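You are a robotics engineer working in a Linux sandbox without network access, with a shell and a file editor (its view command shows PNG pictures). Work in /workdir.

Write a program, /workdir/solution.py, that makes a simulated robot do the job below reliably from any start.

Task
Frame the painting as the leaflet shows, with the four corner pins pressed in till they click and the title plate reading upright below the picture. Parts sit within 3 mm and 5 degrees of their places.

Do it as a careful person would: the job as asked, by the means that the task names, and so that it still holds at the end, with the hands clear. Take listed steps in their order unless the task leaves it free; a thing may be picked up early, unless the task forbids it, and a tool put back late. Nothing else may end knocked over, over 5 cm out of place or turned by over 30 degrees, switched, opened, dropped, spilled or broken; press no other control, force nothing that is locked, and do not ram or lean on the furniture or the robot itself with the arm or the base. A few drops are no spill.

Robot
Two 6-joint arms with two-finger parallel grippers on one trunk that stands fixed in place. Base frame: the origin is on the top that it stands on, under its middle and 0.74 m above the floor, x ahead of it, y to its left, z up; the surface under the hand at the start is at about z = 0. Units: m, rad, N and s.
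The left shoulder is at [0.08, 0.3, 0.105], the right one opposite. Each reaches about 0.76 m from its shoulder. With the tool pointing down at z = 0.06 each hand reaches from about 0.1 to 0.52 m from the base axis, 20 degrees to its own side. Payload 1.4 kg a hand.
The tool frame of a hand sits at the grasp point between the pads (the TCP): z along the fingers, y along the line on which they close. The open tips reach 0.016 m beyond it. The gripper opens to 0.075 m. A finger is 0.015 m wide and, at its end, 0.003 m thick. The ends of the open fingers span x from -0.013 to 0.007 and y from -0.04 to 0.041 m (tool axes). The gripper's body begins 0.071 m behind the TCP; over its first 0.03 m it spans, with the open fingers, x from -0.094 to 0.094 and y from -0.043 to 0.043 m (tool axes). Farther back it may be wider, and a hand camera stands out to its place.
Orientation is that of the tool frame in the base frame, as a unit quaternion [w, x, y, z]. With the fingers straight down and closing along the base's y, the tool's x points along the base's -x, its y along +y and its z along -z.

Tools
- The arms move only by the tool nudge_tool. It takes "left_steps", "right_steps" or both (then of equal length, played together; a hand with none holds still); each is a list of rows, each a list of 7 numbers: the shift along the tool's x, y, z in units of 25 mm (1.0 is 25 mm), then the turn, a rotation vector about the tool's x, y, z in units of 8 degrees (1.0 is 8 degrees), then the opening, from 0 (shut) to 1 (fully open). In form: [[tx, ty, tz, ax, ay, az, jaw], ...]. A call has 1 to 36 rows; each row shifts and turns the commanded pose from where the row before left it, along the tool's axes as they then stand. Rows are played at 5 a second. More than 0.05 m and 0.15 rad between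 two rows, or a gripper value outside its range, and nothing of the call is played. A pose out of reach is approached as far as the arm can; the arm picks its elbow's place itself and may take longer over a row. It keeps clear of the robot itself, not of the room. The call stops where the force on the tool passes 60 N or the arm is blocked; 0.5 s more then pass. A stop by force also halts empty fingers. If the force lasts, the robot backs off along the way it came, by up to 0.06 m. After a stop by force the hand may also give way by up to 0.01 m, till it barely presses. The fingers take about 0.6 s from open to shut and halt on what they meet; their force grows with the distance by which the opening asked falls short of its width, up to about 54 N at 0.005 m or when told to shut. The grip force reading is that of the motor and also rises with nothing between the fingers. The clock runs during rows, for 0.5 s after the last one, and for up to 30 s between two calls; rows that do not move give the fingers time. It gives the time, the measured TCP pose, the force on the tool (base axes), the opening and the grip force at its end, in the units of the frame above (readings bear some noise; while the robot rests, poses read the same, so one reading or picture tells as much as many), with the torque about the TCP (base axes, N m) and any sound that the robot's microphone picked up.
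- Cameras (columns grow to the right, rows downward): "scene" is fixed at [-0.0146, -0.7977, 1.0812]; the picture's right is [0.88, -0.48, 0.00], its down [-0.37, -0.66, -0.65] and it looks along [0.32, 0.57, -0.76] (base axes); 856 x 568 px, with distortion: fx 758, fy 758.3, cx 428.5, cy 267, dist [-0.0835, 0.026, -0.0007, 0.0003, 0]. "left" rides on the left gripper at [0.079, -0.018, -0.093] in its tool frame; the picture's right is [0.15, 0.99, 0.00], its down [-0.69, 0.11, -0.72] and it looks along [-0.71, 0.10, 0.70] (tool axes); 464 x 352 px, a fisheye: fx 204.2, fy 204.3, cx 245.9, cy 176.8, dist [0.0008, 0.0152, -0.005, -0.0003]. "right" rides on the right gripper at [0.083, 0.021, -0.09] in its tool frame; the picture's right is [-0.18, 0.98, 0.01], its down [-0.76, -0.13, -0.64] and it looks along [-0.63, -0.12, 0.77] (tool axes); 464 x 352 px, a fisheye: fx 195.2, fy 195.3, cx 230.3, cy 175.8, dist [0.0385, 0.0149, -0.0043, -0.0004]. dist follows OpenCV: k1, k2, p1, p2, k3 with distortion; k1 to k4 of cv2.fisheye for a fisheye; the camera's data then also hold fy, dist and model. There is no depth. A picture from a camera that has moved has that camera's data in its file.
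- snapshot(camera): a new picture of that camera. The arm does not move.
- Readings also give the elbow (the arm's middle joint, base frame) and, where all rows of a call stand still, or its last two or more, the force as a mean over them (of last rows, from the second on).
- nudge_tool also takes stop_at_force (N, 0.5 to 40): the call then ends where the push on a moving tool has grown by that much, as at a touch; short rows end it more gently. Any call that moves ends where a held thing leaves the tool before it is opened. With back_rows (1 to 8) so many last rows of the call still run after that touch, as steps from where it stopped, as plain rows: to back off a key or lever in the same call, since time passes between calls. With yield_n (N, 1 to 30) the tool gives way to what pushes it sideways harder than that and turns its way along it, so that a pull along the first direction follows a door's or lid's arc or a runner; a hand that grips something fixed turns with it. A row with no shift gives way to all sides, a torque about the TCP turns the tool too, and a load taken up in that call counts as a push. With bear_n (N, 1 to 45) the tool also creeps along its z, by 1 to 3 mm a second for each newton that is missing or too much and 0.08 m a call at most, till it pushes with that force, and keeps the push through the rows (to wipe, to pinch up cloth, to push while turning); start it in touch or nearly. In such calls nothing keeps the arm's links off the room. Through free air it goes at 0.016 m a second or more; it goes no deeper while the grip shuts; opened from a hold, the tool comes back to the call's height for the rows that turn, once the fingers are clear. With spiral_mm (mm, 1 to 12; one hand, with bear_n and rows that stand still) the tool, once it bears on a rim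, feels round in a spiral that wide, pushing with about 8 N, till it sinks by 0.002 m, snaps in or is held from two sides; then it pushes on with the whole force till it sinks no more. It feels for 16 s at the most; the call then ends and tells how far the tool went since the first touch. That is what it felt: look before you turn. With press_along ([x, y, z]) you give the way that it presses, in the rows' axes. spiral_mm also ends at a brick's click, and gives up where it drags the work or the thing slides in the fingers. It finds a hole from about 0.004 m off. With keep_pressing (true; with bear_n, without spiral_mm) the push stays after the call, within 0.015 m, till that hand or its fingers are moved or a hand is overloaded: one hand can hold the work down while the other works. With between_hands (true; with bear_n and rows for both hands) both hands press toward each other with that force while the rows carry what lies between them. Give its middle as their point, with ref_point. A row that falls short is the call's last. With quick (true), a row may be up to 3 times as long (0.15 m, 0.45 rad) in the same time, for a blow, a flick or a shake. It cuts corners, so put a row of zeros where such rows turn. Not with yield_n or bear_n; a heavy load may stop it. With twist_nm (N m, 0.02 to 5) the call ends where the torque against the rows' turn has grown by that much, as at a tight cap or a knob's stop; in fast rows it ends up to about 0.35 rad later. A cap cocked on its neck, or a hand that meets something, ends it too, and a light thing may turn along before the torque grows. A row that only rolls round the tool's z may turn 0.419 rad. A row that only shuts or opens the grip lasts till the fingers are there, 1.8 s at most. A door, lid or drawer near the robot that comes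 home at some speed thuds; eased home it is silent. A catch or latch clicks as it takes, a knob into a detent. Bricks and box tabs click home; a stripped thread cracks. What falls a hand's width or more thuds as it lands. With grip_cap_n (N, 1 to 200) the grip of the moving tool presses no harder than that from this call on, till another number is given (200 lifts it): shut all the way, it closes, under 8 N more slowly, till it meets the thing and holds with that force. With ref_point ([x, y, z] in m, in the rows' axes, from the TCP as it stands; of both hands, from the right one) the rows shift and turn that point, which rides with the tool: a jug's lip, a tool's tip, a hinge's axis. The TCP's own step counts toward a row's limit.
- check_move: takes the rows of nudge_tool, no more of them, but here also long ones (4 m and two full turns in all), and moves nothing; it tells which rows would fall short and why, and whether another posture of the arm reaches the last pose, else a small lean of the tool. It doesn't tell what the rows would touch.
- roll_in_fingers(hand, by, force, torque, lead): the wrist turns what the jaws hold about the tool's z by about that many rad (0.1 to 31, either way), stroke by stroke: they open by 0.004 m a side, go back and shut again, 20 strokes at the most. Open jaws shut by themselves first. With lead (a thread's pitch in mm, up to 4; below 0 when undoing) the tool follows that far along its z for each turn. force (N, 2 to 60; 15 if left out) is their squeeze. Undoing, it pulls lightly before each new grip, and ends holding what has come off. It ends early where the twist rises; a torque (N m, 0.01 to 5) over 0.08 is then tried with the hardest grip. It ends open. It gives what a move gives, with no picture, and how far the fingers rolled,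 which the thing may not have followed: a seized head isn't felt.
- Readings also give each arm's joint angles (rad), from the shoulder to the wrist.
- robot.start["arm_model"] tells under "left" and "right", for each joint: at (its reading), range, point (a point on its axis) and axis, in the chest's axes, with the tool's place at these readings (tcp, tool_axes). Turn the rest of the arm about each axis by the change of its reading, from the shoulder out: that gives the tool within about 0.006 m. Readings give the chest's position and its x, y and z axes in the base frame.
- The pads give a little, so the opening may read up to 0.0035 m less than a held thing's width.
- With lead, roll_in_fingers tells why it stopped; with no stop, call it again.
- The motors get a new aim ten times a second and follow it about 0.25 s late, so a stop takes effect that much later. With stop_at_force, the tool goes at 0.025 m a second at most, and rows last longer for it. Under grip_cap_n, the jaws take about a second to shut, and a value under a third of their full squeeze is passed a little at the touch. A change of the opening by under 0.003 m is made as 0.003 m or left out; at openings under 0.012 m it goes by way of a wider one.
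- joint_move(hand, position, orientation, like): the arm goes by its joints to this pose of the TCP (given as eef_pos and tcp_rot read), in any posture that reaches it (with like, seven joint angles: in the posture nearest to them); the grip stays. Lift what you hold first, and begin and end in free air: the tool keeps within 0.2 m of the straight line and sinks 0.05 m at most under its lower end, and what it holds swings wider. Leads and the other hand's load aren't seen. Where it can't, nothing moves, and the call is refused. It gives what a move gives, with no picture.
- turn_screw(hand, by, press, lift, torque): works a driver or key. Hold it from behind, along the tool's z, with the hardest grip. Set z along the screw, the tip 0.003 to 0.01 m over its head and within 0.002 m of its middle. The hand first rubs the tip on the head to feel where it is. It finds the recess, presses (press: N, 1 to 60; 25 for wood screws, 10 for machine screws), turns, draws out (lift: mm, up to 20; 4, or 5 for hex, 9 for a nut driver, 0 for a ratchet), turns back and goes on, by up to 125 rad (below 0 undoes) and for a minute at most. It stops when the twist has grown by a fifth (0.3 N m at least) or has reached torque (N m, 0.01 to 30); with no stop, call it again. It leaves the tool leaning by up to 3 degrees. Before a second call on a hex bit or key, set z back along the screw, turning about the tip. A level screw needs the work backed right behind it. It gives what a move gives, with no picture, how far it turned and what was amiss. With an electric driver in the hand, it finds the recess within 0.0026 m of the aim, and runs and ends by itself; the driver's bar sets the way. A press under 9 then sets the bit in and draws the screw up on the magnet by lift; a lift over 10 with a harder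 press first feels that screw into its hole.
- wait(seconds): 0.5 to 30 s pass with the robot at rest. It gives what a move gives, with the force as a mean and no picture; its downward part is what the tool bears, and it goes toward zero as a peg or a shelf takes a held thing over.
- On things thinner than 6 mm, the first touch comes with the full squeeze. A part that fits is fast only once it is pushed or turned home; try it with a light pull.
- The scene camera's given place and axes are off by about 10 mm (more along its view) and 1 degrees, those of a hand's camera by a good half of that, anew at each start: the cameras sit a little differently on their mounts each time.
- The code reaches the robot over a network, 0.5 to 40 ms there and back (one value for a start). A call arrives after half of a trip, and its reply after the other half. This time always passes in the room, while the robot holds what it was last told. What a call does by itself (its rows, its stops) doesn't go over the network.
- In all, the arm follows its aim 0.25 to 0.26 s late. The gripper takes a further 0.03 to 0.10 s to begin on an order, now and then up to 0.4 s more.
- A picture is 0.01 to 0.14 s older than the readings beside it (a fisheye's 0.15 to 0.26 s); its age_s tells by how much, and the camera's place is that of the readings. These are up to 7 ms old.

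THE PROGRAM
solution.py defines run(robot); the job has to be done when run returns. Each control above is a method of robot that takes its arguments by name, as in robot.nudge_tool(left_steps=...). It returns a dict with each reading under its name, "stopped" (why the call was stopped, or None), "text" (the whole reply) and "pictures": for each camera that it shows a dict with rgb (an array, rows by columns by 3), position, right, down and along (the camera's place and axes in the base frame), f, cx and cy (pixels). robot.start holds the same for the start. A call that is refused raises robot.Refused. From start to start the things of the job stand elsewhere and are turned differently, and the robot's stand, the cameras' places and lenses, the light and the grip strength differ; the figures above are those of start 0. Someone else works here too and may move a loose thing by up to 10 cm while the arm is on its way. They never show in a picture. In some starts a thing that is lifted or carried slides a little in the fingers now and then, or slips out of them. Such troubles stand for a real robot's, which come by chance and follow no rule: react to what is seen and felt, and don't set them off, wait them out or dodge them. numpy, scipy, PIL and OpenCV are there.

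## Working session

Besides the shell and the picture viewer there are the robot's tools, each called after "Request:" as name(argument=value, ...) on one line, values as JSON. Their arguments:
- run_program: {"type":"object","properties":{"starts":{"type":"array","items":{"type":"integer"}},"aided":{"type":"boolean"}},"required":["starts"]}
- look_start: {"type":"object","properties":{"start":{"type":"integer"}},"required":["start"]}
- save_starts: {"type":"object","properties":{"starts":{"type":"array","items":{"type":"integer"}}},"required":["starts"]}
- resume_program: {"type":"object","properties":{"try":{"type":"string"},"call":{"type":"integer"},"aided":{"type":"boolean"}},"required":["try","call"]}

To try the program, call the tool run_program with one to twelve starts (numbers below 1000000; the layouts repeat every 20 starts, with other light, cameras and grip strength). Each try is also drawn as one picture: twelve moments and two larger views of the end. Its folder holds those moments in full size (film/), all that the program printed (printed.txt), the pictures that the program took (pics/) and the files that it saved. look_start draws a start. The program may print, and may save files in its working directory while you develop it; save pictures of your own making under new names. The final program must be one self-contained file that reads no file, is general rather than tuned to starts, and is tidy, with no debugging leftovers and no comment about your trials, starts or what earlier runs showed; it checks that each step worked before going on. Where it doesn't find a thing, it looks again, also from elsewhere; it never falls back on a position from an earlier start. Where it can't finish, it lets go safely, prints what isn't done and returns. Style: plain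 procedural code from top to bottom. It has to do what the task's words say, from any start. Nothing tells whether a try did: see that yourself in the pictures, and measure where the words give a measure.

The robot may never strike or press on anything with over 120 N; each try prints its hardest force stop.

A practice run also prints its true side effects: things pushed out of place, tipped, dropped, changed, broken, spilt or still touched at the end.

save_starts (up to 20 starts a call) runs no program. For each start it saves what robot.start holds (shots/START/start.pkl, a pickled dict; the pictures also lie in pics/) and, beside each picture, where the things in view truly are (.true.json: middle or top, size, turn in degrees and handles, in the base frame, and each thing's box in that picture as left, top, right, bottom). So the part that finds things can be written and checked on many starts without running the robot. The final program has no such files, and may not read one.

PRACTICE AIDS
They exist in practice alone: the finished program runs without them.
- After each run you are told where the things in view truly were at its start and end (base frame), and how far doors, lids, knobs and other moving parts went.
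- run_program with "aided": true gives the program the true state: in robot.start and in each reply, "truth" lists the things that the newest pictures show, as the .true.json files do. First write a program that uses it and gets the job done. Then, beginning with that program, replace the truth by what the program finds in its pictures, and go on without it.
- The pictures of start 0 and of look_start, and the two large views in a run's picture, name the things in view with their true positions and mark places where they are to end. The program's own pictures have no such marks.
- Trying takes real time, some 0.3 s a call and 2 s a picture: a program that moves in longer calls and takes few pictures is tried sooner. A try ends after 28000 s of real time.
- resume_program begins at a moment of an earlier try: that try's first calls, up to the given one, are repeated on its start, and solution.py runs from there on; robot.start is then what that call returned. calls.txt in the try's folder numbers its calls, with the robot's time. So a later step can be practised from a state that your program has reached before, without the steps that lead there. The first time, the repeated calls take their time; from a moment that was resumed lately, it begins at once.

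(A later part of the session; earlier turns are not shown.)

```bash
cd /workdir && cat src/40_vision* src/58_parts* src/59_holes*
```

```text
# ---------------------------------------------------------------- pictures

def make_view(job, name, picture):
    """A picture with the best known pose of its camera, and the part of it that the robot leaves clear."""
    arm = next((arm for arm in job.arms if arm.name == name), None)
    rgb = np.float32(picture["rgb"] / (1 if arm is None else arm.cast))
    view = SimpleNamespace(picture=picture, rgb=rgb, log=np.log(rgb + 10), arm=arm, pose=stated_pose(picture))
    if arm is None:
        view.clear = np.ones(rgb.shape[:2], np.uint8)
    else:
        view.joints, view.pose = arm.joints, hand_now(arm) @ arm.mount
        view.clear = hand_mask(arm, picture, arm.opening)
    for mate in job.arms:
        if mate is not arm:
            blot(view.clear, picture, inv(view.pose) @ hand_now(mate), hand_solids(mate.opening))
            balls = np.vstack([link_balls(mate, mate.joints), moved(hand_now(mate), hand_shape(mate, 0)[-6:])])
            blot(view.clear, picture, inv(view.pose), [ball[:3] + ball[3] * np.array(list(product((-0.8, 0.8), repeat=3))) for ball in balls])
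    view.clear[:2] = view.clear[-2:] = view.clear[:, :2] = view.clear[:, -2:] = 0
    return view


def hand_solids(opening):
    """The gripper as convex pieces, each given by its corners."""
    solids = [list(product((0.007, -0.093), (y, y + 0.025), (-0.083, -0.13))) for y in (-0.05, -0.025, 0, 0.025)]
    for side, pair in product((-1, 1), zip(FINGER_SECTIONS, FINGER_SECTIONS[1:])):
        solids.append([(x, side * (opening / 2 + y), -back) for back, near, far, thick in pair
                       for x in (near, far) for y in (0, thick)])
    return solids


def blot(clear, picture, pose, solids):
    for solid in solids:
        corners = put(pose, solid)
        if (unit(corners)[:, 2] > 0.3).any():
            hull = cv2.convexHull(np.int32(project(picture, corners) * 16))
            cv2.fillConvexPoly(clear, hull, 0, shift=4)
            cv2.polylines(clear, [hull], True, 0, 2, shift=4)


def hand_mask(arm, picture, opening):
    """The part of a hand camera's picture that neither the lens's rim nor the gripper hides."""
    height, width = picture["rgb"].shape[:2]
    clear = cv2.circle(np.zeros((height, width), np.uint8), (int(picture["cx"]), int(picture["cy"])), width // 2 - 10, 1, -1)
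    blot(clear, picture, inv(arm.mount), hand_solids(opening))
    return clear


def look(job, name):
    return make_view(job, name, job.robot.snapshot(camera=name)["pictures"][name])


def from_above(eye, target):
    return unit(eye - target)[2]


def unblocked(eye, points, balls):
    """Which points have none of the balls between them and the eye."""
    way, centres = unit(points - eye), balls[:, :3] - eye
    along = way @ centres.T
    return ~((norm(centres) ** 2 - along ** 2 < (balls[:, 3] + 0.002) ** 2) & (along > 0) & (along < norm(points - eye)[:, None])).any(1)


def go_and_look(job, arm, points, distance, liking=from_above, height=0.06, farthest=1.5):
    """Bring a hand's camera to where it sees the points well, the first one above all. Returns a view or None."""
    picture = arm.lens
    blank = SimpleNamespace(picture=picture, clear=cv2.erode(hand_mask(arm, picture, FULL_OPENING), np.ones((21, 21)), borderValue=0))
    bearing = math.atan2(*(points[0] - arm.base)[1::-1])
    mate, options = other(job, arm), []
    theirs = np.vstack([link_balls(mate, mate.joints), moved(hand_now(mate), hand_shape(mate, mate.opening))])
    for lean, side, roll, x, y, away in job.dice.uniform([-0.5, -1, -2, -0.7, -0.8, 0.9], [1.1, 1, 2, 0.7, 0.1, farthest], (1800, 6)):
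        hand = flat(*points[0], bearing) @ turn(y=-lean) @ turn(x=side) @ turn(z=roll) @ DOWN
        hand = hand @ frame(-put(arm.mount, unit(np.array([x, y, 1])) * distance * away))
        joints = joints_for(arm, hand)
        if slack(arm, joints) > 0.08:
            blank.pose = hand @ arm.mount
            cost = 0.4 * away + 0.03 * np.abs(joints - arm.joints).max()
            seen = in_sight(blank, points) & unblocked(blank.pose[:3, 3], points, theirs)
            options.append((2 * seen.mean() + liking(blank.pose[:3, 3], points[0]) - cost, joints, hand))
    shape, things, ways = hand_shape(arm, FULL_OPENING), clutter(job), 0
    for _, joints, hand in sorted(options, key=lambda option: -option[0]):
        balls = moved(hand, shape)
        if gap(balls, floors(job)) > height and gap(balls, things) > 0.02 and elbow_room(job, arm, joints, FULL_OPENING) > 0.025:
            path, ways = find_way(job, arm, joints), ways + 1
            if path is not None:
                follow(job, arm, path, FULL_OPENING)
                return look(job, arm.name)
            if ways == 3:
                break
    return None


def pixels(view, points):
    return project(view.picture, put(inv(view.pose), points))


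def sample(image, at):
    """The image's values at any array of pixel positions."""
    count = at.size // 2
    padded = np.zeros((count // 128 + 1, 128, 2), np.float32)
    padded.reshape(-1, 2)[:count] = at.reshape(-1, 2)
    values = cv2.remap(image, padded, None, cv2.INTER_LINEAR).reshape((-1,) + image.shape[2:])
    return values[:count].reshape(at.shape[:-1] + image.shape[2:])


def in_sight(view, points):
    return sample(view.clear, pixels(view, points)) > 0


def on_plane(view, at, pose):
    """Where the rays through pixels meet the pose's x-y plane, in that pose's frame."""
    camera = inv(pose) @ view.pose
    way = rays(view.picture, at) @ camera[:3, :3].T
    return camera[:3, 3] - way * (camera[2, 3] / np.minimum(way[..., 2:], -1e-3))


def grid(half, cell):
    """Points of a flat grid round the origin; x runs along the columns, y along the rows."""
    x, y = np.meshgrid(*[np.arange(-round(h / cell), round(h / cell) + 1) * cell for h in half])
    return np.stack([x, y, 0 * x], -1)


def blur(image, sigma):
    return cv2.GaussianBlur(np.float32(image), (0, 0), sigma)


def hues(log):
    """Redness and yellowness, which shadows leave nearly alone."""
    return np.stack([log[..., 0] - log[..., 1], log[..., 1] - log[..., 2]], -1)


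def warmth(log):
    return log @ np.float32([1, -0.7, -0.3])


def brass(log):
    """Yellowness that is neither that of red wood nor that of green grass."""
    red = log[..., 0] - log[..., 1]
    return log[..., 1] - log[..., 2] - 0.8 * red + 4 * np.minimum(red + 0.04, 0)


def solve(residuals, count, steps=6):
    """Robust Gauss-Newton. residuals(x) gives (measured, prior) terms in units of their expected error."""
    x = np.zeros(count)
    for i in range(steps):
        measured, prior = residuals(x)
        both = np.r_[measured, prior]
        slope = np.stack([np.concatenate(residuals(x + 1e-6 * e)) - both for e in np.eye(count)], 1) / 1e-6
        spread = max(1.5, 1.5 * np.median(np.abs(measured))) if len(measured) and i < steps - 2 else 1.5
        weight = np.r_[1 / (1 + (measured / spread) ** 2), np.ones(len(prior))]
        normal = slope.T @ (slope * weight[:, None])
        x = x - np.linalg.solve(normal, slope.T @ (both * weight))
    return x, normal


# ---------------------------------------------------------------- fitting outlines
# An outline is an array of rows: point, direction along the edge, direction across it and the kind of edge.

ANY_STEP, WARMER, BRIGHTER, GOLD_LINE, LESS_GOLD = range(5)


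def edge(a, b, across, kind, spacing=0.004):
    a, b = np.array(a, float), np.array(b, float)
    count = max(2, int(norm(b - a) / spacing))
    points = a + (b - a) * (np.arange(count)[:, None] + 0.5) / count
    return np.c_[points, np.tile(np.r_[unit(b - a), across, kind], (count, 1))]


def rim(centre, radius, kind=BRIGHTER, count=16):
    angle = np.arange(count) * 2 * np.pi / count
    out = np.c_[np.cos(angle), np.sin(angle), 0 * angle]
    return np.c_[centre + radius * out, np.cross(UP, out), out, np.full(count, kind)]


def edge_strength(before, middle, after, level, kind):
    """How much colours sampled across an edge look like its kind. The first axis runs over the edge's points."""
    strength = np.zeros(before.shape[:-1], np.float32)
    for which in np.unique(kind):
        rows = kind == which
        if which in (ANY_STEP, BRIGHTER):
            rise = (after[rows] - before[rows]) / (level[rows] + 10)
            strength[rows] = 0.6 * (norm(rise) / np.sqrt(3) if which == ANY_STEP else rise.mean(-1))
        elif which == GOLD_LINE:
            strength[rows] = np.log((middle[rows] + 10) / ((before[rows] + after[rows]) / 2 + 10)) @ np.float32([0, 1.5, -0.75])
        else:
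            a, b = np.log(before[rows] + 10), np.log(after[rows] + 10)
            strength[rows] = 1.2 * warmth(b - a) if which == WARMER else 0.8 * (brass(a) - brass(b))
            strength[rows] += (0.25 if which == WARMER else 0.08) * abs(b - a)[..., 1]
    return strength


def edges_in(view, pose, outline):
    """The outline's points that are in sight, their kinds, their pixels and steps across them of a pixel or a millimetre."""
    outline = outline[in_sight(view, put(pose, outline[:, :3]))]
    points = outline[:, :3]
    at = pixels(view, put(pose, points))
    normal = unit(pixels(view, put(pose, points + 1e-4 * outline[:, 3:6])) - at)[:, ::-1] * [1, -1]
    normal[((pixels(view, put(pose, points + 1e-4 * outline[:, 6:9])) - at) * normal).sum(1) < 0] *= -1
    step = np.maximum(1, 0.0008 * view.picture["f"] / norm(put(pose, points) - view.pose[:3, 3]))
    return points, outline[:, 9], at, normal * step[:, None]


def trace(view, pose, outline, reach):
    """Search the picture across each edge point. Returns points, normals, pixels found and how many were in sight."""
    points, kind, at, normal = edges_in(view, pose, outline)
    offsets = np.arange(-reach - 1.5, reach + 1.6, 0.5)
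    strip = at[:, None] + offsets[:, None] * normal[:, None]
    rgb = np.mean([sample(view.rgb, strip + k * normal[:, None, ::-1] * [1, -1]) for k in (-1, 0, 1)], axis=0)
    strength = edge_strength(rgb[:, :-4], rgb[:, 2:-2], rgb[:, 4:], rgb.mean(1, keepdims=True), kind)
    best = (strength[:, 1:-1] * (1 - 0.4 * (offsets[3:-3] / reach) ** 2)).argmax(1) + 1
    before, peak, after = (strength[np.arange(len(at)), best + k] for k in (-1, 0, 1))
    found = at + normal * (offsets[best + 2] + 0.25 * (after - before) / np.maximum(2 * peak - before - after, 1e-6))[:, None]
    good = (peak > 0.03) & (peak >= before) & (peak >= after) & (sample(view.clear, found) > 0)
    return points[good], (normal / norm(normal)[:, None] ** 2)[good], found[good], len(at)


def search(dice, views, pose, outline_for, leeway, rounds):
    """Try many poses round a guess and keep the one whose outline lies on the clearest edges. Returns it and its score."""
    total = np.zeros(6)
    for _ in range(rounds):
        changes = dice.normal(size=(250, 6)) * 10 ** dice.uniform(-1, 0.2, (250, 1)) * (dice.uniform(size=(250, 6)) < 0.4) * leeway
        changes[0] = 0
        strengths = [np.zeros((5, len(changes)))]
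        for view in views:
            points, kind, _, normal = edges_in(view, pose, outline_for(put(inv(pose), view.pose[:3, 3])))
            tried = points[:, None] + changes[:, :3] + np.cross(changes[:, 3:], points[:, None])
            at = project(view.picture, np.float32(put(inv(view.pose) @ pose, tried)))
            before, middle, after = (sample(view.rgb, at + k * normal[:, None]) for k in (-1.5, 0, 1.5))
            strengths.append(np.tanh(edge_strength(before, middle, after, middle, kind) / 0.15) * sample(view.clear, at))
        scores = np.vstack(strengths).mean(0) - 0.004 * (((total + changes) / leeway) ** 2).sum(1)
        pose, total = nudged(pose, changes[scores.argmax()]), total + changes[scores.argmax()]
    return pose, scores.max()


def fit(views, pose, outline_for, leeway, reaches, expected=None):
    """Fit a thing's pose to its edges in the views. leeway is the expected error of each of its six freedoms.

    Returns the pose and the share of the outline in sight that was found where it should be.
    """
    first = pose if expected is None else expected
    for reach in reaches:
        traces = [trace(view, pose, outline_for(put(inv(pose), view.pose[:3, 3])), reach) for view in views]

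        def residuals(change):
            tried = nudged(pose, change)
            off = inv(first) @ tried
            misses = [((pixels(view, put(tried, points)) - found) * normal).sum(1)
                      for view, (points, normal, found, _) in zip(views, traces)]
            return np.concatenate(misses) / (0.15 * reach), np.r_[off[:3, 3], rotvec(off)] / leeway

        change, _ = solve(residuals, 6)
        misses = np.abs(residuals(change)[0]) * 0.15 * reach
        pose = nudged(pose, change)
    return pose, (misses < 0.8).sum() / max(20, sum(t[3] for t in traces))




# ---------------------------------------------------------------- the parts
# A rail's frame lies in the middle of its underside, a pin's under its head, the plate's under its block; z is up
# once the part is in place, and x runs along rails and plate.

def make_part(name, kind):
    part = SimpleNamespace(name=name, kind=kind, pose=None, grip=None, seat=None, done=False, tries=0)
    if kind == "pin":
        boxes = [((-0.0085, -0.0085, 0), (0.0085, 0.0085, HEAD[-1][1])), ((-0.003, -0.003, SHAFT[-1][1]), (0.003, 0.003, 0))]
        part.solids = [turned(HEAD), turned(SHAFT)]
    elif kind == "plate":
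        boxes = [(PLATE * [-1, -1, 0], PLATE), ((-PEG_PLACE - 0.002, -0.002, PEG[-1][1]), (PEG_PLACE + 0.002, 0.002, -0.005))]
        part.solids = [np.array(list(product(*zip(*boxes[0]))))] + [turned(PEG) + (x, 0, 0) for x in (-PEG_PLACE, PEG_PLACE)]
    else:
        part.span = CORNER[int(kind == "short")]
        end, lap = part.span + OVERHANG, RAIL_HEIGHT / 2 * (kind == "short")
        stretches = [(-end, -part.span - NOTCH_HALF), (NOTCH_HALF - part.span, part.span - NOTCH_HALF), (part.span + NOTCH_HALF, end)]
        boxes = [((a, -RAIL_HALF, 0), (b, RAIL_HALF, RAIL_HEIGHT)) for a, b in stretches]
        boxes.append(((-end, -RAIL_HALF, lap), (end, RAIL_HALF, lap + RAIL_HEIGHT / 2)))
    part.boxes, part.is_rail = np.array(boxes), kind not in ("pin", "plate")
    part.points = rail_edges(kind)[:, :3] if part.is_rail else np.vstack(part.solids)
    part.middle = (part.points.min(0) + part.points.max(0)) / 2 if kind != "pin" else UP * 0.004
    return part


def turned(profile):
    """Points of a round body given by radii and heights."""
    return np.vstack([rim(UP * height, radius, count=24)[:, :3] for radius, height in profile])


@lru_cache
def rail_edges(kind):
    """A rail's edges as an outline, with the normals of the two faces that meet at each point."""
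    span, side = CORNER[int(kind == "short")], np.array([0, RAIL_HALF, 0])
    half = [(span + OVERHANG, 0), (span + OVERHANG, 1), (span + NOTCH_HALF, 1), (span + NOTCH_HALF, 0.5),
            (span - NOTCH_HALF, 0.5), (span - NOTCH_HALF, 1)]
    corners = half + [(-x, z) for x, z in half[::-1]]
    if kind == "short":
        corners = [(x, 1 - z) for x, z in corners[::-1]]
    corners = np.array([(x, 0, z * RAIL_HEIGHT) for x, z in corners])
    normals = unit(np.cross(corners - np.roll(corners, -1, 0), side))
    pieces = []
    for a, b, normal, last in zip(corners, np.roll(corners, -1, 0), normals, np.roll(normals, 1, 0)):
        pieces += [(edge(a + k * side, b + k * side, UP, ANY_STEP, 0.008), normal, unit(k * side)) for k in (-1, 1)]
        pieces.append((edge(a - side, a + side, UP, ANY_STEP, 0.004), last, normal))
    for k in (-1, 1):
        inlay = edge((0.022 - span, k * INLAY, RAIL_HEIGHT), (span - 0.022, k * INLAY, RAIL_HEIGHT), unit(side), GOLD_LINE, 0.007)
        pieces += [(inlay, UP, UP), (rim((k * span, 0, RAIL_HEIGHT / (1 + (kind != "short"))), HOLE_RADIUS), UP, UP)]
    return np.vstack([np.c_[rows, np.tile(np.r_[a, b], (len(rows), 1))] for rows, a, b in pieces])


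def hidden(eye, points, boxes):
    """Which points have one of the boxes between them and the eye."""
    way = eye - points + 1e-9
    a, b = (boxes[:, None, 0] + 3e-4 - points) / way, (boxes[:, None, 1] - 3e-4 - points) / way
    return (np.maximum(a, b).min(-1).clip(max=1) > np.minimum(a, b).max(-1).clip(min=0)).any(0)


def rail_outline(part, eye, by_colour):
    rows = rail_edges(part.kind).copy()
    first, second = (((eye - rows[:, :3]) * rows[:, k:k + 3]).sum(1) > 0 for k in (10, 13))
    rows[first & ~second, 6:9] = -rows[first & ~second, 13:16]
    rows[second & ~first, 6:9] = -rows[second & ~first, 10:13]
    crease = first & second & (rows[:, 9] == ANY_STEP)
    rows[crease, 6:9] = rows[crease, 10:13] - rows[crease, 13:16]
    if by_colour:
        rows[first != second, 9] = WARMER
    return rows[(first | second) & ~hidden(eye, rows[:, :3], part.boxes), :10]


def silhouette(solids, eye, kind):
    """The outer edge of a group of convex bodies."""
    ahead = unit(-eye)
    right = unit(np.cross(ahead, [0.31, 0.53, 0.79]))
    axes = np.c_[right, np.cross(ahead, right)]

    def flatten(points):
        return np.float32((points - eye) @ axes / ((points - eye) @ ahead)[:, None] * norm(eye) * 1000)

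    hulls = [solid[cv2.convexHull(flatten(solid), returnPoints=False).ravel()] for solid in solids]
    rows = []
    for hull in hulls:
        steps = np.roll(hull, -1, 0) - hull
        starts = np.r_[0, np.cumsum(norm(steps @ axes))]
        marks = np.arange(0.0007, starts[-1], 0.0015)
        which = np.searchsorted(starts, marks) - 1
        points = hull[which] + steps[which] * ((marks - starts[which]) / np.diff(starts)[which])[:, None]
        outer = [all(cv2.pointPolygonTest(flatten(o), point.tolist(), True) < -0.7 for o in hulls if o is not hull)
                 for point in flatten(points)]
        rows.append(np.c_[points, unit(steps[which]), unit(np.cross(steps[which], ahead)), np.full(len(points), kind)][outer])
    return np.vstack(rows)


def outline_of(job, part, local, by_colour, pose=None):
    """A part's outline for any eye, in a frame where the part has the local pose, less what rails hide of it at a pose."""
    rails = [rail for rail in job.parts if rail.is_rail and rail is not part and rail.pose is not None and pose is not None]

    def outline_for(eye):
        eye = put(inv(local), eye) / job.scale
        if part.is_rail:
            rows = rail_outline(part, eye, by_colour)
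        else:
            rows = silhouette(part.solids, eye, LESS_GOLD if by_colour else ANY_STEP)
        for rail in rails:
            there = put(inv(rail.pose) @ pose, np.vstack([eye, rows[:, :3]]) * job.scale) / job.scale
            rows = rows[~hidden(there[0], there[1:], rail.boxes)]
        return np.c_[put(local, rows[:, :3] * job.scale), rows[:, 3:6] @ local[:3, :3].T, rows[:, 6:9] @ local[:3, :3].T, rows[:, 9]]
    return outline_for


def length_axis(part, pose):
    return pose[:3, 2 if part.kind == "pin" else 0]


def level_frame(part, pose):
    """A level frame at the part, with x along its length."""
    along = length_axis(part, pose)
    return flat(*put(pose, part.middle), math.atan2(along[1], along[0]))


def locate(job, part, views, guess, pivot, leeway, rounds=5):
    """Find a part near a guess. leeway gives the doubt along and about the pivot's axes, in mm and degrees.

    A rail's pivot has its x along the rail. Returns the pose and a score from 0 (nothing like it) to 1.
    """
    leeway = np.multiply(leeway, [0.001] * 3 + [DEG] * 3)
    local = inv(pivot) @ guess
    rough, exact = (outline_of(job, part, local, by_colour, guess) for by_colour in (True, False))
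    start, _ = search(job.dice, views, pivot, rough, leeway, rounds)
    along = shift_by_holes(job, part, views, start @ local) if part.is_rail else None
    if along is not None:
        start, leeway[0] = frame(along) @ start, 0.0003
        pivot = pivot @ frame(((inv(pivot) @ start)[0, 3], 0, 0))
        start, _ = search(job.dice, views, start, rough, leeway / 2, 2)
    leeway = leeway if part.is_rail else leeway / 4
    start, _ = fit(views, start, rough, leeway, (2,), pivot)
    start, _ = fit(views, start, exact, leeway, (1.5, 1.5), pivot)
    return start @ local, search(job.dice, views, start, rough, leeway * 1e-3, 1)[1]


# ---------------------------------------------------------------- holes as point marks

def darkness(view, pose, points, radius):
    """How much darker than all round it the picture is at each point of the pose's frame; zero where that is not in sight."""
    ring = np.vstack([np.zeros(3), rim(np.zeros(3), 1.8 * radius, count=8)[:, :3]])
    at = project(view.picture, np.float32(put(inv(view.pose) @ pose, points[:, None] + ring)))
    light = sample(blur(view.log[..., 0], 0.8), at)
    return np.tanh(np.maximum(light[:, 1:].min(1) - light[:, 0], 0) / 0.4) * sample(view.clear, at).all(1)


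def find_hole(views, pose, radius, reach):
    """Find a hole within reach (x, y, z) of a pose. Returns its middle and how many views show it."""
    points = np.stack(np.meshgrid(*[np.arange(-r, r + 1e-6, 0.001) for r in reach]), -1).reshape(-1, 3)
    dark = np.array([darkness(view, pose, points, radius) for view in views])
    best = (dark.sum(0) - 3 * norm(points)).argmax()
    shown, pose = [view for view, seen in zip(views, dark[:, best]) if seen > 0.3], pose @ frame(points[best])
    if shown:
        leeway = np.r_[np.clip(reach, 1e-5, 0.002), [1e-4] * 3]
        pose, _ = fit(shown, pose, lambda eye: rim(np.zeros(3), radius, count=24), leeway, (2, 1.5))
    return pose[:3, 3], len(shown)


def holes_of(job, part, pose):
    """The upper ends of a rail's two pin holes."""
    return put(pose, np.array([[k * part.span, 0, RAIL_HEIGHT / (1 + (part.kind == "long"))] for k in (-1, 1)]) * job.scale)


def shift_by_holes(job, part, views, pose):
    """The shift along its length that brings a rail's holes to where the views show them, or None."""
    places = grid((0.08, 0.002), 0.001)
    dark = [max(0.0, pose[2, 2]) * np.max([darkness(view, pose, places.reshape(-1, 3) + hole, HOLE_RADIUS * job.scale) for view in views], axis=0)
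            for hole in holes_of(job, part, frame())]
    dark, shifts = np.reshape(dark, (2,) + places.shape[:2]).max(1), places[0, :, 0]
    worth = np.where(np.abs(shifts) < 0.024, dark.sum(0), 2 * dark.min(0)) - 5 * np.abs(shifts)
    return pose[:3, 0] * shifts[worth.argmax()] if worth.max() > 0.45 else None


# ---------------------------------------------------------------- reading the plate

@lru_cache
def lettering():
    """The title as it stands on the plate's face, in half millimetres, bottom row first."""
    image = cv2.putText(np.zeros((200, 900), np.uint8), TITLE, (20, 150), cv2.FONT_HERSHEY_SIMPLEX, 4, 255, 16)
    x, y, width, height = cv2.boundingRect(image)
    return blur(np.pad(cv2.resize(image[y:y + height, x:x + width][::-1], (111, 17), interpolation=cv2.INTER_AREA), 3), 1.3)


def read_title(job, pose, view):
    """How much the plate's face looks like the title, upright and upside down; None where the view does not show the face."""
    face = put(pose, (grid((0.034, 0.009), 0.0005) + UP * PLATE[2]) * job.scale)
    if unit(view.pose[:3, 3] - pose[:3, 3]) @ pose[:3, 2] < 0.35 or in_sight(view, face).mean() < 0.8:
        return None
    ink = -sample(grey(view), pixels(view, face))
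    return np.array([cv2.matchTemplate(way_up, lettering(), cv2.TM_CCOEFF_NORMED).max() for way_up in (ink, ink[::-1, ::-1].copy())])


def with_title(job, part, pose, score, view):
    """Turn a plate's pose the way that its title reads, and let the title count toward its score."""
    likeness = read_title(job, pose, view) if part.kind == "plate" else None
    if likeness is None:
        return pose, score
    return pose @ turn(z=np.pi * (likeness[1] > max(0.4, likeness[0] + 0.05))), score + 0.5 * (likeness.max() - 0.4)
```

```bash
cd /workdir && cat src/50_painting* src/55_calibrate* ex/common.py ex/full.py ex/pin5.py data.py ed.py st.sh build.sh
```

```text
# ---------------------------------------------------------------- the painting as a landmark

TEXEL = 0.0005


def canvas_outline(scale, kind):
    """The raised canvas against its mount and, for an exact fit, the mount's four holes."""
    def outline_for(eye):
        rows = []
        for a, b in zip(SIGNS, SIGNS[1:] + SIGNS[:1]):
            out = np.r_[np.add(a, b) / 2, 0]
            a, b = np.r_[a * CANVAS, 0] * scale, np.r_[b * CANVAS, 0] * scale
            top = UP * CANVAS_TOP * scale * ((eye - a) @ out < 0)
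            rows.append(edge(a + top, b + top, out, kind))
        if kind == ANY_STEP:
            rows += [rim(np.r_[sign * CORNER, 0] * scale, HOLE_RADIUS * scale, count=24) for sign in SIGNS]
        return np.vstack(rows)
    return outline_for


def spot_painting(view, guess, scale, span, turns):
    """Search round a guess for sky over grass inside a brown border. Returns the pose and the likeness."""
    cell = 0.004
    x, y, _ = np.moveaxis(grid(MOUNT * scale + 0.012, cell) / scale, -1, 0)
    pattern = np.zeros(x.shape + (2,), np.float32) + np.float32([0.12, 0.3])
    pattern[(abs(x) < MOUNT[0]) & (abs(y) < MOUNT[1])] = (0.3, 0.3)
    inside = (abs(x) < CANVAS[0]) & (abs(y) < CANVAS[1])
    pattern[inside] = (-0.1, -0.12)
    pattern[inside & (y < -0.018)] = (-0.15, 0.7)
    weights = np.float32([1, 0.4])
    places, best = grid(MOUNT * scale + 0.012 + span, cell), (-1.0, guess)
    for angle in turns:
        plane = guess @ turn(z=angle)
        seen = sample(hues(blur(view.log, 1)), pixels(view, put(plane, places)))
        _, score, _, (column, row) = cv2.minMaxLoc(cv2.matchTemplate(seen * weights, pattern * weights, cv2.TM_CCOEFF_NORMED))
        if score > best[0]:
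            best = score, plane @ frame(places[row + x.shape[0] // 2, column + x.shape[1] // 2])
    return best[1], best[0]


def painting_by_edges(job, view, guess):
    """The painting's pose as one view has it, or None."""
    leeway = np.r_[[0.02] * 3, [4 * DEG] * 3]
    pose, _ = fit([view], guess, canvas_outline(job.scale, WARMER), leeway, (14, 9, 5, 3))
    pose, share = fit([view], pose, canvas_outline(job.scale, ANY_STEP), leeway, (2, 1.5))
    return pose if share > 0.6 else None


def find_painting(job):
    """Find the painting roughly with the scene camera, or failing that with the hands' cameras."""
    for name in ("scene", "left", "right", "scene"):
        view = look(job, name)
        pose, likeness = spot_painting(view, flat(0.38, 0, 0.01, -np.pi / 2), job.scale, np.array([0.45, 0.2]), np.arange(-30, 31, 3) * DEG)
        pose = painting_by_edges(job, view, pose) if likeness > 0.35 else None
        if pose is not None:
            middle = put(frame((0, 0, 0.01)), on_plane(view, pixels(view, pose[:3, 3]), frame((0, 0, 0.01))))
            job.painting = job.board = flat(*middle, heading(pose))
            return
        for arm in job.arms:
            park(job, arm)
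    raise Trouble("the painting was not found")


def detail(grey):
    """Fine structure with shading and exposure taken out, as bytes."""
    band = blur(grey, 0.7) - blur(grey, 4)
    return np.uint8(np.clip(128 + 45 * band / np.sqrt(blur(band * band, 6) + 0.02 ** 2), 0, 255))


def grey(view):
    return view.log @ np.float32([0.5, 0.4, 0.1])


def learn_canvas(job, views):
    """Merge views whose poses are known into a picture of the canvas, and pick spots on it to track."""
    places = grid(CANVAS, TEXEL) + UP * CANVAS_TOP
    points = put(job.painting, places * job.scale)
    total, weights = 0.0, 1e-12
    for view in views:
        at = pixels(view, points)
        clear = sample(blur(cv2.erode(view.clear, np.ones((25, 25)), borderValue=0), 4), at)
        weight = clear * ((view.pose[2, 3] - points[..., 2]) / norm(points - view.pose[:3, 3]) ** 2) ** 4
        total, weights = total + weight * sample(grey(view), at), weights + weight
    job.canvas = np.float32(total / weights)
    inner = np.uint8((np.abs(places[..., :2]) < CANVAS - 0.007).all(-1))
    spots = cv2.goodFeaturesToTrack(blur(job.canvas, 1), 450, 0.002, 9, mask=inner, blockSize=11)[:, 0].astype(int)
    job.spots = places[spots[:, 1], spots[:, 0]]


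def follow_spots(job, view, levels):
    """Find the canvas's spots in a view, starting from where its pose puts them. Returns points and pixels."""
    height, width = view.clear.shape
    coarse = np.stack(np.meshgrid(np.arange(0.5, width, 2), np.arange(0.5, height, 2)), -1)
    place = on_plane(view, coarse, job.painting @ frame(UP * CANVAS_TOP * job.scale))[..., :2] / job.scale
    texel = cv2.resize(np.float32((place + CANVAS) / TEXEL), (2 * width, 2 * height))
    drawn = cv2.resize(cv2.remap(job.canvas, texel, None, cv2.INTER_LINEAR, borderMode=cv2.BORDER_REPLICATE), (width, height), interpolation=cv2.INTER_AREA)
    shown = view.clear * np.uint8((np.abs(cv2.resize(place, (width, height))) < CANVAS - 0.002).all(-1))
    pair = [detail(np.where(shown, image, blur(image * shown, 5) / (blur(shown, 5) + 1e-6))) for image in (drawn, grey(view))]
    points = put(job.painting, job.spots * job.scale)
    points = points[sample(cv2.erode(shown, np.ones((7, 7))), pixels(view, points)) > 0]
    if len(points) == 0:
        return points, np.zeros((0, 2))
    found, status, error = cv2.calcOpticalFlowPyrLK(*pair, np.float32(pixels(view, points))[:, None], None, winSize=(11, 11), maxLevel=levels)
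    good = (status.ravel() > 0) & (error.ravel() < 20)
    return points[good], found[good, 0]


def anchor(job, view):
    """Correct a view's pose by the canvas in it. Tells whether enough of the canvas was seen."""
    first = view.pose
    pivot = frame() if view.arm is None else inv(view.arm.mount)
    for levels in (2, 0):
        points, found = follow_spots(job, view, levels)

        def residuals(change):
            camera = nudged(first @ pivot, change) @ inv(pivot)
            return (project(view.picture, put(inv(camera), points)) - found).ravel() / 0.3, change / np.r_[[0.0015] * 3, [0.3 * DEG] * 3]

        change, _ = solve(residuals, 6)
        view.agree = (norm(residuals(change)[0].reshape(-1, 2)) < 1.5).sum()
        if view.agree < 25:
            view.pose = first
            return False
        view.pose = nudged(first @ pivot, change) @ inv(pivot)
    return True




def follow_painting(job, view):
    """Put the painting, and all that sits on it, where the view's hand finds it. Tells whether it was seen."""
    reckoned = view.pose
    if not anchor(job, view):
        guess, likeness = spot_painting(view, job.painting, job.scale, 0.11, np.arange(-20, 21, 2) * DEG)
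        pose = painting_by_edges(job, view, guess) if likeness > 0.35 else None
        view.pose = reckoned if pose is None else job.painting @ inv(pose) @ reckoned
        if pose is None or not anchor(job, view):
            view.pose = reckoned
            return False
    seen, felt = (camera @ inv(view.arm.mount) for camera in (view.pose, reckoned))
    change = flat(*felt[:3, 3], heading(felt @ inv(seen))) @ frame(-seen[:3, 3])
    job.painting, view.pose = change @ job.painting, change @ view.pose
    for part in job.parts:
        if part.seat is not None:
            part.pose = change @ part.pose
    return True
# ---------------------------------------------------------------- getting to know the arms

def study_postures(job, arm, picture, count):
    """Postures, as unlike each other as may be, from which the hand's camera sees most of the canvas."""
    rng = np.random.default_rng(0)
    border = put(job.painting, canvas_outline(job.scale, WARMER)(UP)[:, :3])
    blank = SimpleNamespace(picture=picture, clear=cv2.erode(hand_mask(arm, picture, FULL_OPENING), np.ones((21, 21)), borderValue=0))
    options = []
    for _ in range(2500):
        place = job.painting[:3, 3] + rng.uniform([-0.15, -0.35, 0.08], [0.1, 0.35, 0.17])
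        bearing = math.atan2(*(place - arm.base)[1::-1])
        lean, side, roll = rng.uniform([-0.15, -0.5, -1.6], [0.6, 0.5, 1.6])
        hand = flat(*place, bearing) @ turn(y=-lean) @ turn(x=side) @ turn(z=roll) @ DOWN
        joints = joints_for(arm, hand)
        if slack(arm, joints) > 0.08:
            blank.pose = hand @ arm.mount
            options.append((in_sight(blank, border).mean() - 1.5 * norm(blank.pose[:3, 3] - job.painting[:3, 3]), joints))
    options.sort(key=lambda option: -option[0])
    options = np.array([joints for _, joints in options[:70] if elbow_room(job, arm, joints, FULL_OPENING) > 0.04])
    chosen = [options[0]]
    while len(chosen) < count:
        chosen.append(options[cdist(options * [2, 2, 1, 2, 2, 1], np.multiply(chosen, [2, 2, 1, 2, 2, 1])).min(1).argmax()])
    return sorted(chosen, key=lambda joints: joints[5])


def stand_of(arm, errors):
    """How an arm stands, given its joint offsets and a small shift and tilt. It reads about true at its rest pose."""
    rest = joints_of(arm, frame((0.4, 0.3 * arm.side, 0.13)) @ DOWN)
    shift = (tool_of(arm, rest) - tool_of(arm, rest + errors[:6]))[:3, 3] + errors[6:9]
    return frame(arm.base + shift, rot([*errors[9:11], 0])) @ frame(-arm.base)


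def fit_arms(job, views):
    """Fit the arms' errors, the camera mounts and the painting's place and scale to what the views saw of the painting."""
    seen = [inv(job.painting) @ view.pose for view in views]
    leeway = np.r_[np.array([0.5, 0.5, 0.7, 3, 2, 3]) * DEG, [0.002] * 3, [0.3 * DEG] * 2, [0.005] * 3, [0.6 * DEG] * 3]

    def unpack(x):
        return flat(*(job.painting[:3, 3] + x[:3]), heading(job.painting) + x[3]), job.scale + x[4], dict(left=x[5:22], right=x[22:])

    def camera(painting, scale, local):
        return painting @ frame(local[:3, 3] * scale / job.scale, local[:3, :3])

    def residuals(x):
        painting, scale, own = unpack(x)
        stands = {arm.name: stand_of(arm, own[arm.name]) for arm in job.arms}
        misses = []
        for view, local in zip(views, seen):
            arm, errors = view.arm, own[view.arm.name]
            reckoned = nudged(stands[arm.name] @ tool_of(arm, view.joints + errors[:6]) @ arm.stated_mount, errors[11:])
            off = inv(reckoned) @ camera(painting, scale, local)
            misses.append(np.r_[off[:3, 3] / 0.001, rotvec(off) / (0.25 * DEG)])
        return np.concatenate(misses), np.r_[(painting[2, 3] - 0.012) / 0.01, (scale - 0.97) / 0.03, x[5:] / np.tile(leeway, 2)]

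    x, _ = solve(residuals, 39, 6)
    job.misfit = residuals(x)[0].reshape(-1, 6)
    painting, scale, own = unpack(x)
    for view, local in zip(views, seen):
        view.pose = camera(painting, scale, local)
    job.painting, job.board, job.scale = painting, painting, scale
    for arm in job.arms:
        arm.offset, arm.stand = own[arm.name][:6], stand_of(arm, own[arm.name])
        arm.mount = inv(arm.tip) @ nudged(arm.stated_mount, own[arm.name][11:])


def balance_colours(job, views):
    """From now on, the hands' pictures show the board as grey."""
    board = grid(BOARD * job.scale, 0.005).reshape(-1, 3)
    board = put(job.painting, board[~within(board, MOUNT + 0.01)] + UP * BOARD_TOP)
    for arm in job.arms:
        log = np.vstack([sample(view.log, pixels(view, board))[in_sight(view, board)] for view in views if view.arm is arm])
        arm.cast = np.exp(np.median(log - log.mean(1, keepdims=True), axis=0))


def calibrate(job):
    """Look at the painting from many postures to learn where the hands and their cameras truly are."""
    views = []
    for arm in job.arms:
        park(job, other(job, arm))
        for joints in study_postures(job, arm, arm.lens, 10):
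            travel(job, arm, joints, FULL_OPENING)
            view = look(job, arm.name)
            guess, _ = spot_painting(view, job.painting, job.scale, 0.06, np.arange(-10, 11, 2) * DEG)
            pose = painting_by_edges(job, view, guess)
            if pose is not None:
                view.pose = job.painting @ inv(pose) @ view.pose
                views.append(view)
                fit_arms(job, views)
        own = [view for view in views if view.arm is arm]
        if len(own) < 4:
            raise Trouble(f"the {arm.name} camera could not make out the painting")
    for _ in range(2):
        learn_canvas(job, views)
        for view in views:
            anchor(job, view)
    learn_canvas(job, views)
    fit_arms(job, views)
    balance_colours(job, views)
    return views


def make_job(robot):
    job = SimpleNamespace(robot=robot, arms=[make_arm(robot.start, name) for name in ("left", "right")], holds={}, clicks=0,
                          parts=[make_part(name, kind) for name, kind, count in KIT for _ in range(count)],
                          painting=flat(0.38, 0, 0.01, -np.pi / 2), scale=0.97, dice=np.random.default_rng(0))
    job.board = job.painting
    take_readings(job, robot.start)
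    for arm in job.arms:
        arm.lens = robot.start["pictures"][arm.name]
        arm.stated_mount = inv(arm.aim) @ stated_pose(arm.lens)
        arm.mount = inv(arm.tip) @ arm.stated_mount
    return job




import pickle, time, traceback
whole = run
np.set_printoptions(legacy="1.25", precision=4, suppress=True, linewidth=200)
OUT = open("out.txt", "w")
def say(*a, **k):
    print(*a, file=OUT, flush=True, **k)
def save(job, name, extra=None):
    r = job.robot; job.robot = None
    pickle.dump((job, extra), open(name, "wb"))
    job.robot = r
def load(robot, path):
    job, extra = pickle.load(open(path, "rb"))
    job.robot = robot
    return job, extra
def slim(view):
    v = SimpleNamespace(**vars(view)); v.rgb = None; v.log = None
    return v
def run(robot):
    try:
        main(robot)
    except Exception:
        say(traceback.format_exc())
def eye_posture(job, arm, eye, target, floor=0.04, room=0.01, tries=600, spread=0.5):
    rng = np.random.default_rng(0); best = None
    for _ in range(tries):
        z = unit(np.array(target, float) - eye); x = unit(np.cross(z, rng.normal(size=3)))
        off = rng.uniform([-spread, -spread], [0.1, spread])
        cam = frame(eye, np.c_[x, np.cross(z, x), z]) @ turn(*off)
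        h = cam @ inv(arm.mount); j = joints_for(arm, h)
        if slack(arm, j) < 0.06: continue
        if gap(moved(h, hand_shape(arm, arm.jaw)), floors(job)) < floor or elbow_room(job, arm, j, arm.jaw) < room: continue
        c = norm(off + [0.2, 0]) + 0.1 * np.abs(j - arm.joints).max()
        if best is None or c < best[0]: best = c, j
    return None if best is None else best[1]
def peek(job, arm, eye, target, **k):
    j = eye_posture(job, arm, np.array(eye, float), target, **k)
    if j is None: say("no posture", eye); return None
    try: travel(job, arm, j)
    except Trouble as t: say(t); return None
    return look(job, arm.name)
def tell(job, name):
    for t in job.robot.snapshot(camera="scene")["truth"]:
        if name in t["name"]: say("   truth", t["name"], t["centre"], put(inv(job.painting), t["centre"]) * 1000, t["yaw"], t["tilt"])
def fat(v):
    v.rgb = np.float32(v.picture['rgb'] / getattr(v.arm, 'cast', 1)); v.log = np.log(v.rgb + 10); return v
def mm(off):
    return f"{np.round(off[:3, 3] * 1000, 2)} {np.round(rotvec(off) / DEG, 2)}"
def survey(job, arm, tag):
    s = job.scale
    pts = np.vstack([job.painting[:3, 3], put(job.painting, grid(MOUNT * s + 0.02, 0.04).reshape(-1, 3))])
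    park(job, other(job, arm)); vs = []
    for k in (-1, 1):
        v = go_and_look(job, arm, pts, 0.21, liking=lambda eye, t: unit(eye - t) @ unit(job.painting[:3, :3] @ (0.4 * k, 0, 1)), height=0.06)
        (anchor if vs else follow_painting)(job, v); vs.append(v)
    for p in job.parts:
        if p.seat is None or not p.is_rail: continue
        g = job.painting @ p.seat
        R = [locate(job, p, vs, raised(g, h), g, (3, 3, 2, 1, 1.5, 1), 10) for h in ((0, .009, .018) if p.kind == "short" else (0,))]
        p.pose, sc = max(R, key=lambda r: r[1])
        say(tag, p.kind, round(sc, 2), [((put(inv(job.painting) @ p.pose, (k * p.span * s, 0, 0)) - put(p.seat, (k * p.span * s, 0, 0))) * 1000).round(1) for k in (-1, 1)])
    return vs
def fixjob(job):
    for arm in job.arms:
        a = make_arm(pickle.load(open("/workdir/shots/2/start.pkl", "rb")), arm.name); arm.zero, arm.sense = a.zero, a.sense
def truth(job, tag, names=("rail",)):
    if "truth" not in job.robot.start: return say()
    T = job.robot.snapshot(camera="scene").get("truth")
    if T is None: return
    p = [t for t in T if "paint" in t["name"]]
    if not p: return
    P = flat(*p[0]["centre"][:2], p[0]["foot_top_z"][1] - .0036, heading(job.painting))
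    out = []
    for t in T:
        c = put(inv(P), t["centre"]) * 1000
        if any(n in t["name"] for n in names) and abs(c[0]) < 160 and abs(c[1]) < 130:
            c[:2] -= np.where(abs(c[:2]) > 60, np.sign(c[:2]) * CORNER * job.scale * 1000, 0)
            out.append(f"{t['name'][:5]} {c.round(0)} y{wrapped(t['yaw'] - p[0]['yaw'], 90):.0f} t{t['tilt']}")
    say("   T", tag, "paint", ((P - job.painting)[:3, 3] * 1000).round(0), " | ".join(out))
KEPT = [0]
def keep(tag, job, part, views):
    views = views if isinstance(views, list) else [views]
    KEPT[0] += 1
    h = job.holds; job.holds = {}
    save(job, f"k{KEPT[0]:03d}_{tag}.pkl", (part, [slim(v) for v in views])); job.holds = h
def mark(job, name):
    h = job.holds; job.holds = {}; save(job, f"m{job.robot.n}.pkl"); job.holds = h
    say("=== MARK", name, "call", job.robot.n, "t", job.robot.t, "real", round(time.time() - T0), "cpu", round(time.process_time()))
T0 = time.time()
class Counting:
    def __init__(self, robot, n): self.r, self.n, self.t, self.start, self.Refused = robot, n, 0, robot.start, robot.Refused
    def nudge_tool(self, **k):
        self.n += 1; r = self.r.nudge_tool(**k); self.t = r["time_s"]
        odd = {k: v for k, v in r.items() if "hear" in k or "reach" in k}
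        if odd or r["stopped"]: say("   !", self.n, odd, r["stopped"])
        return r
    def snapshot(self, **k): self.n += 1; return self.r.snapshot(**k)
def run(robot):
    try:
        main(Counting(robot, globals().get("CALL", 0)))
    except Exception:
        say(traceback.format_exc())
def renew(job):
    """bring an old pickled job up to date"""
    job.holds = {}
    for a in job.arms: a.snags = getattr(a, "snags", [])
    for p in job.parts: p.tries = getattr(p, "tries", 0)
    for p in job.parts:
        q = make_part(p.name, p.kind)
        for k in ("solids", "boxes", "points", "middle"):
            if hasattr(q, k): setattr(p, k, getattr(q, k))
    return job
def main(robot):
    whole(robot)
CALL = 708
def main(robot):
    job = renew(load(robot, "/workdir/runs/040_start4/end.pkl")[0])
    for p in job.parts[5:]:
        if p.seat is None: p.pose = None
        else: p.done = True; p.pose = job.painting @ p.seat
    for sign in ((-1, -1), (-1, 1)):
        persist(job, set_pin, sign); mark(job, f"pin{sign[1]}")
    persist(job, set_plate)
    mark(job, "end")
import glob
from crop import *
np.set_printoptions(precision=3,suppress=True,linewidth=200)
def fat(v):
    v.rgb=np.float32(v.picture['rgb']/getattr(v.arm,'cast',1));v.log=np.log(v.rgb+10);return v
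def get(n):
    f=sorted(glob.glob(f'/workdir/runs/01[5-8]_start{n}/job.pkl'))[-1]
    job,(cv,sv,t0,t1)=pickle.load(open(f,'rb'))
    balance_colours(job,[fat(v) for v in cv])
    return job,[fat(v) for v in sv],t0,t1
def show(job,part,v,pose,K=5,size=(300,300),centre=(0,0,0)):
    u=pixels(v,put(pose,centre));c=np.array(size)/2
    im=cv2.warpAffine(v.picture['rgb'],np.array([[K,0,c[0]-K*u[0]],[0,K,c[1]-K*u[1]]]),size,flags=cv2.INTER_CUBIC);im=np.uint8(255*(im/255)**.65)[...,::-1].copy()
    P=outline_of(job,part,pose,False)(v.pose[:3,3])[:,:3]
    for q,ok in zip(pixels(v,P),in_sight(v,P)): cv2.circle(im,np.int32(np.round((q-u)*K+c)),1,(0,255,0) if ok else (255,0,0),-1)
    return im
def K(f):
    job,(part,vs)=pickle.load(open(f,'rb')); return job,part,[fat(v) for v in vs]
def plan_crop(v,pose,half,n=160,gamma=.7):
    at=np.float32(pixels(v,put(pose,grid((half,half),2*half/n)[::-1])))
    return np.uint8(255*(cv2.remap(v.picture['rgb'],at,None,cv2.INTER_CUBIC)/255.)**gamma)[...,::-1].copy()
def mm(off):
    return f"{np.round(off[:3, 3] * 1000, 2)} {np.round(rotvec(off) / DEG, 2)}"
def fresh(part):
    q=make_part(part.name,part.kind); part.solids,part.points,part.boxes=q.solids,q.points,q.boxes
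def show2(job,part,v,poses,marks,centre,K=5,size=(330,400)):
    u=pixels(v,centre);c=np.array(size)/2
    im=cv2.warpAffine(v.picture['rgb'],np.array([[K,0,c[0]-K*u[0]],[0,K,c[1]-K*u[1]]]),size,flags=cv2.INTER_CUBIC);im=np.uint8(255*(im/255)**.65)[...,::-1].copy()
    for pose,col in zip(poses,[(0,255,0),(0,0,255)]):
        P=outline_of(job,part,pose,False)(v.pose[:3,3])[:,:3]
        for q,ok in zip(pixels(v,P),in_sight(v,P)): cv2.circle(im,np.int32(np.round((q-u)*K+c)),1,col if ok else (255,0,0),-1)
    for q in pixels(v,marks): cv2.circle(im,np.int32(np.round((q-u)*K+c)),1,(255,255,0),-1)
    return im
_K=K
def K(f):
    job,part,vs=_K(f)
    for a in job.arms: a.snags=[]
    return job,part,vs
import re
def sub(f,a,b):
    f='src/'+f; s=open(f).read(); assert s.count(a)==1,(f,a,s.count(a)); open(f,'w').write(s.replace(a,b))
def fun(f,name,new):
    """replace top-level function `name` (with decorators) by text (may be empty)"""
    f='src/'+f; s=open(f).read()
    m=re.search(r'^(@\w+\n)?def '+name+r'\(.*?(?=^\S|\Z)',s,re.S|re.M); assert m,(f,name)
    end=m.end(); tail='\n\n' if end<len(s) else ''
    open(f,'w').write(s[:m.start()]+(new.strip('\n')+'\n'+tail if new else '')+s[end:])
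for d in runs/$1_start*; do echo "== $d"; grep -E "MARK|TROUBLE|Error|^   ! .*(reach|stopped)" $d/out.txt | sed -E 's/=== MARK //; s/ real.*//; s/ call /@/' | cut -c1-150 | tr '\n' ';'; echo; cat $d/printed.txt; done
#!/bin/bash
# build.sh [experiment.py]: lib.py = all src; solution.py = lib (+ experiment)
cd /workdir; cat src/*.py > lib.py; cat lib.py $@ > solution.py; python3 -m py_compile solution.py
```

```bash
cd /workdir && awk '/MARK build_frame/{c++} /MARK/{last=$0} {print}' runs/049_start24/out.txt | sed -n '/call 457/,/call 700/p' | cut -c1-260 | head -60
```

```text
=== MARK set_pin call 457 t 998.8 real 880 cpu 95
  not at its place corner pin 0.44
plan corner pin [ 0.412  0.078 -0.001] (5.8, False)
  not at its place corner pin 0.84
plan corner pin [ 0.43  -0.007 -0.005] (5.1, False)
take corner pin right score 0.91 [ 1.01 -0.93  0.2 ] [ 0.   -0.06 -0.75] cost 5.1 [-0. -0. -1.]
  opening 0.0145 0.0153 [-1.52  0.56  0.24] [-0.23  0.29 -0.04]
  in hand 0.8 [0.67 0.13 0.41] [0.   0.52 0.11] 0.0145
plan corner pin [ 0.27  -0.092 -0.001] (3.9, True)
  not at its place corner pin 0.41
take corner pin left score 0.78 [-11.66   2.31  12.06] [-13.87  -0.45 -13.91] cost 3.9 [ 0.48 -0.52 -0.71]
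plan corner pin [ 0.267 -0.094  0.004] None
  poke right [-0.42  0.27 -0.87] [ 0.72 -0.47 -0.5 ] [-1.9 -1.9  0.7] [-2.55 -1.99 -0.34]
  not at its place corner pin 0.2
plan corner pin [ 0.302 -0.079 -0.001] (5.1, True)
  not at its place corner pin 0.61
take corner pin left score 0.91 [11.95 58.37 -9.65] [31.99 -0.3  43.5 ] cost 5.1 [ 0.21 -0.56 -0.8 ]
plan corner pin [ 0.245 -0.084 -0.001] (3.9, True)
  not at its place corner pin 0.57
take corner pin left score 0.91 [-55.05 -13.92  56.28] [-46.73   0.47 -46.99] cost 3.9 [ 0.7  -0.05 -0.71]
plan corner pin [ 0.414  0.081 -0.002] (5.3, False)
take corner pin right score 0.91 [ 0.42 -0.1  -0.02] [ 0.   -0.09  0.01] cost 5.3 [ 0.  0. -1.]
  opening 0.0145 0.0153 [ 0.1  -0.05  0.17] [-0.04  0.47  0.34]
  in hand 0.84 [0.42 0.01 0.54] [0.   0.94 0.08] 0.0145
plan corner pin [ 0.268 -0.084 -0.001] (4.0, True)
  not at its place corner pin 0.54
take corner pin left score 0.8 [ 2.55 20.21 -1.43] [28.51  0.21 28.55] cost 4.0 [ 0.05 -0.7  -0.71]
plan corner pin [ 0.244 -0.081 -0.001] (4.0, True)
  not at its place corner pin 0.5
take corner pin left score 0.84 [-28.23  -9.67  21.37] [-15.39  -0.33 -21.03] cost 4.0 [ 0.42 -0.42 -0.81]
plan corner pin [ 0.27  -0.081 -0.001] (3.9, True)
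  not at its place corner pin 0.53
take corner pin left score 0.87 [-21.81 -24.64  20.25] [-8.75  0.45 -8.73] cost 3.9 [ 0.59 -0.38 -0.71]
TROUBLE the corner pin could not be picked up
=== MARK set_pin call 543 t 1286.4 real 1117 cpu 166
plan corner pin [ 0.299 -0.083 -0.001] (5.1, True)
  not at its place corner pin 0.58
take corner pin left score 0.88 [ 1.64 31.21 -0.29] [16.32 -0.23 22.48] cost 5.1 [ 0.42 -0.41 -0.81]
plan corner pin [ 0.269 -0.082 -0.001] (3.9, True)
  not at its place corner pin 0.51
take corner pin left score 0.86 [-3.71 -0.08  2.18] [1.39 0.28 1.37] cost 3.9 [ 0.47 -0.52 -0.71]
  opening 0.02 0.0153 [ 1.84  1.17 -0.57] [-0.01 -0.18  0.11]
plan corner pin [ 0.272 -0.084 -0.001] (3.9, True)
  not at its place corner pin 0.53
take corner pin left score 0.89 [-22.13 -19.59  21.94] [-29.06  -0.38 -28.67] cost 3.9 [ 0.7  -0.15 -0.7 ]
plan corner pin [ 0.297 -0.089 -0.001] (4.7, True)
  not at its place corner pin 0.55
take corner pin left score 0.9 [-1.9  27.07  2.14] [17.9  -0.04 24.48] cost 4.7 [ 0.41 -0.43 -0.81]
plan corner pin [ 0.273 -0.085 -0.001] (3.9, True)
  not at its place corner pin 0.42
take corner pin left score 0.87 [-18.12 -20.17  16.72] [-19.65   0.23 -19.47] cost 3.9 [ 0.66 -0.25 -0.71]
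plan corner pin [ 0.296 -0.089 -0.001] (4.6, True)
  not at its place corner pin 0.55
take corner pin left score 0.9 [-3.06 25.37  3.03] [17.17  0.07 23.63] cost 4.6 [ 0.41 -0.42 -0.81]
  not at its place corner pin 0.66
plan corner pin [ 0.249 -0.091 -0.001] (4.0, True)
  not at its place corner pin 0.53
take corner pin left score 0.88 [-39.35 -31.88  38.59] [-24.56  -0.22 -24.46] cost 4.0 [ 0.69 -0.15 -0.7 ]
  not at its place corner pin 0.41
plan corner pin [ 0.297 -0.087 -0.001] (4.6, True)
```

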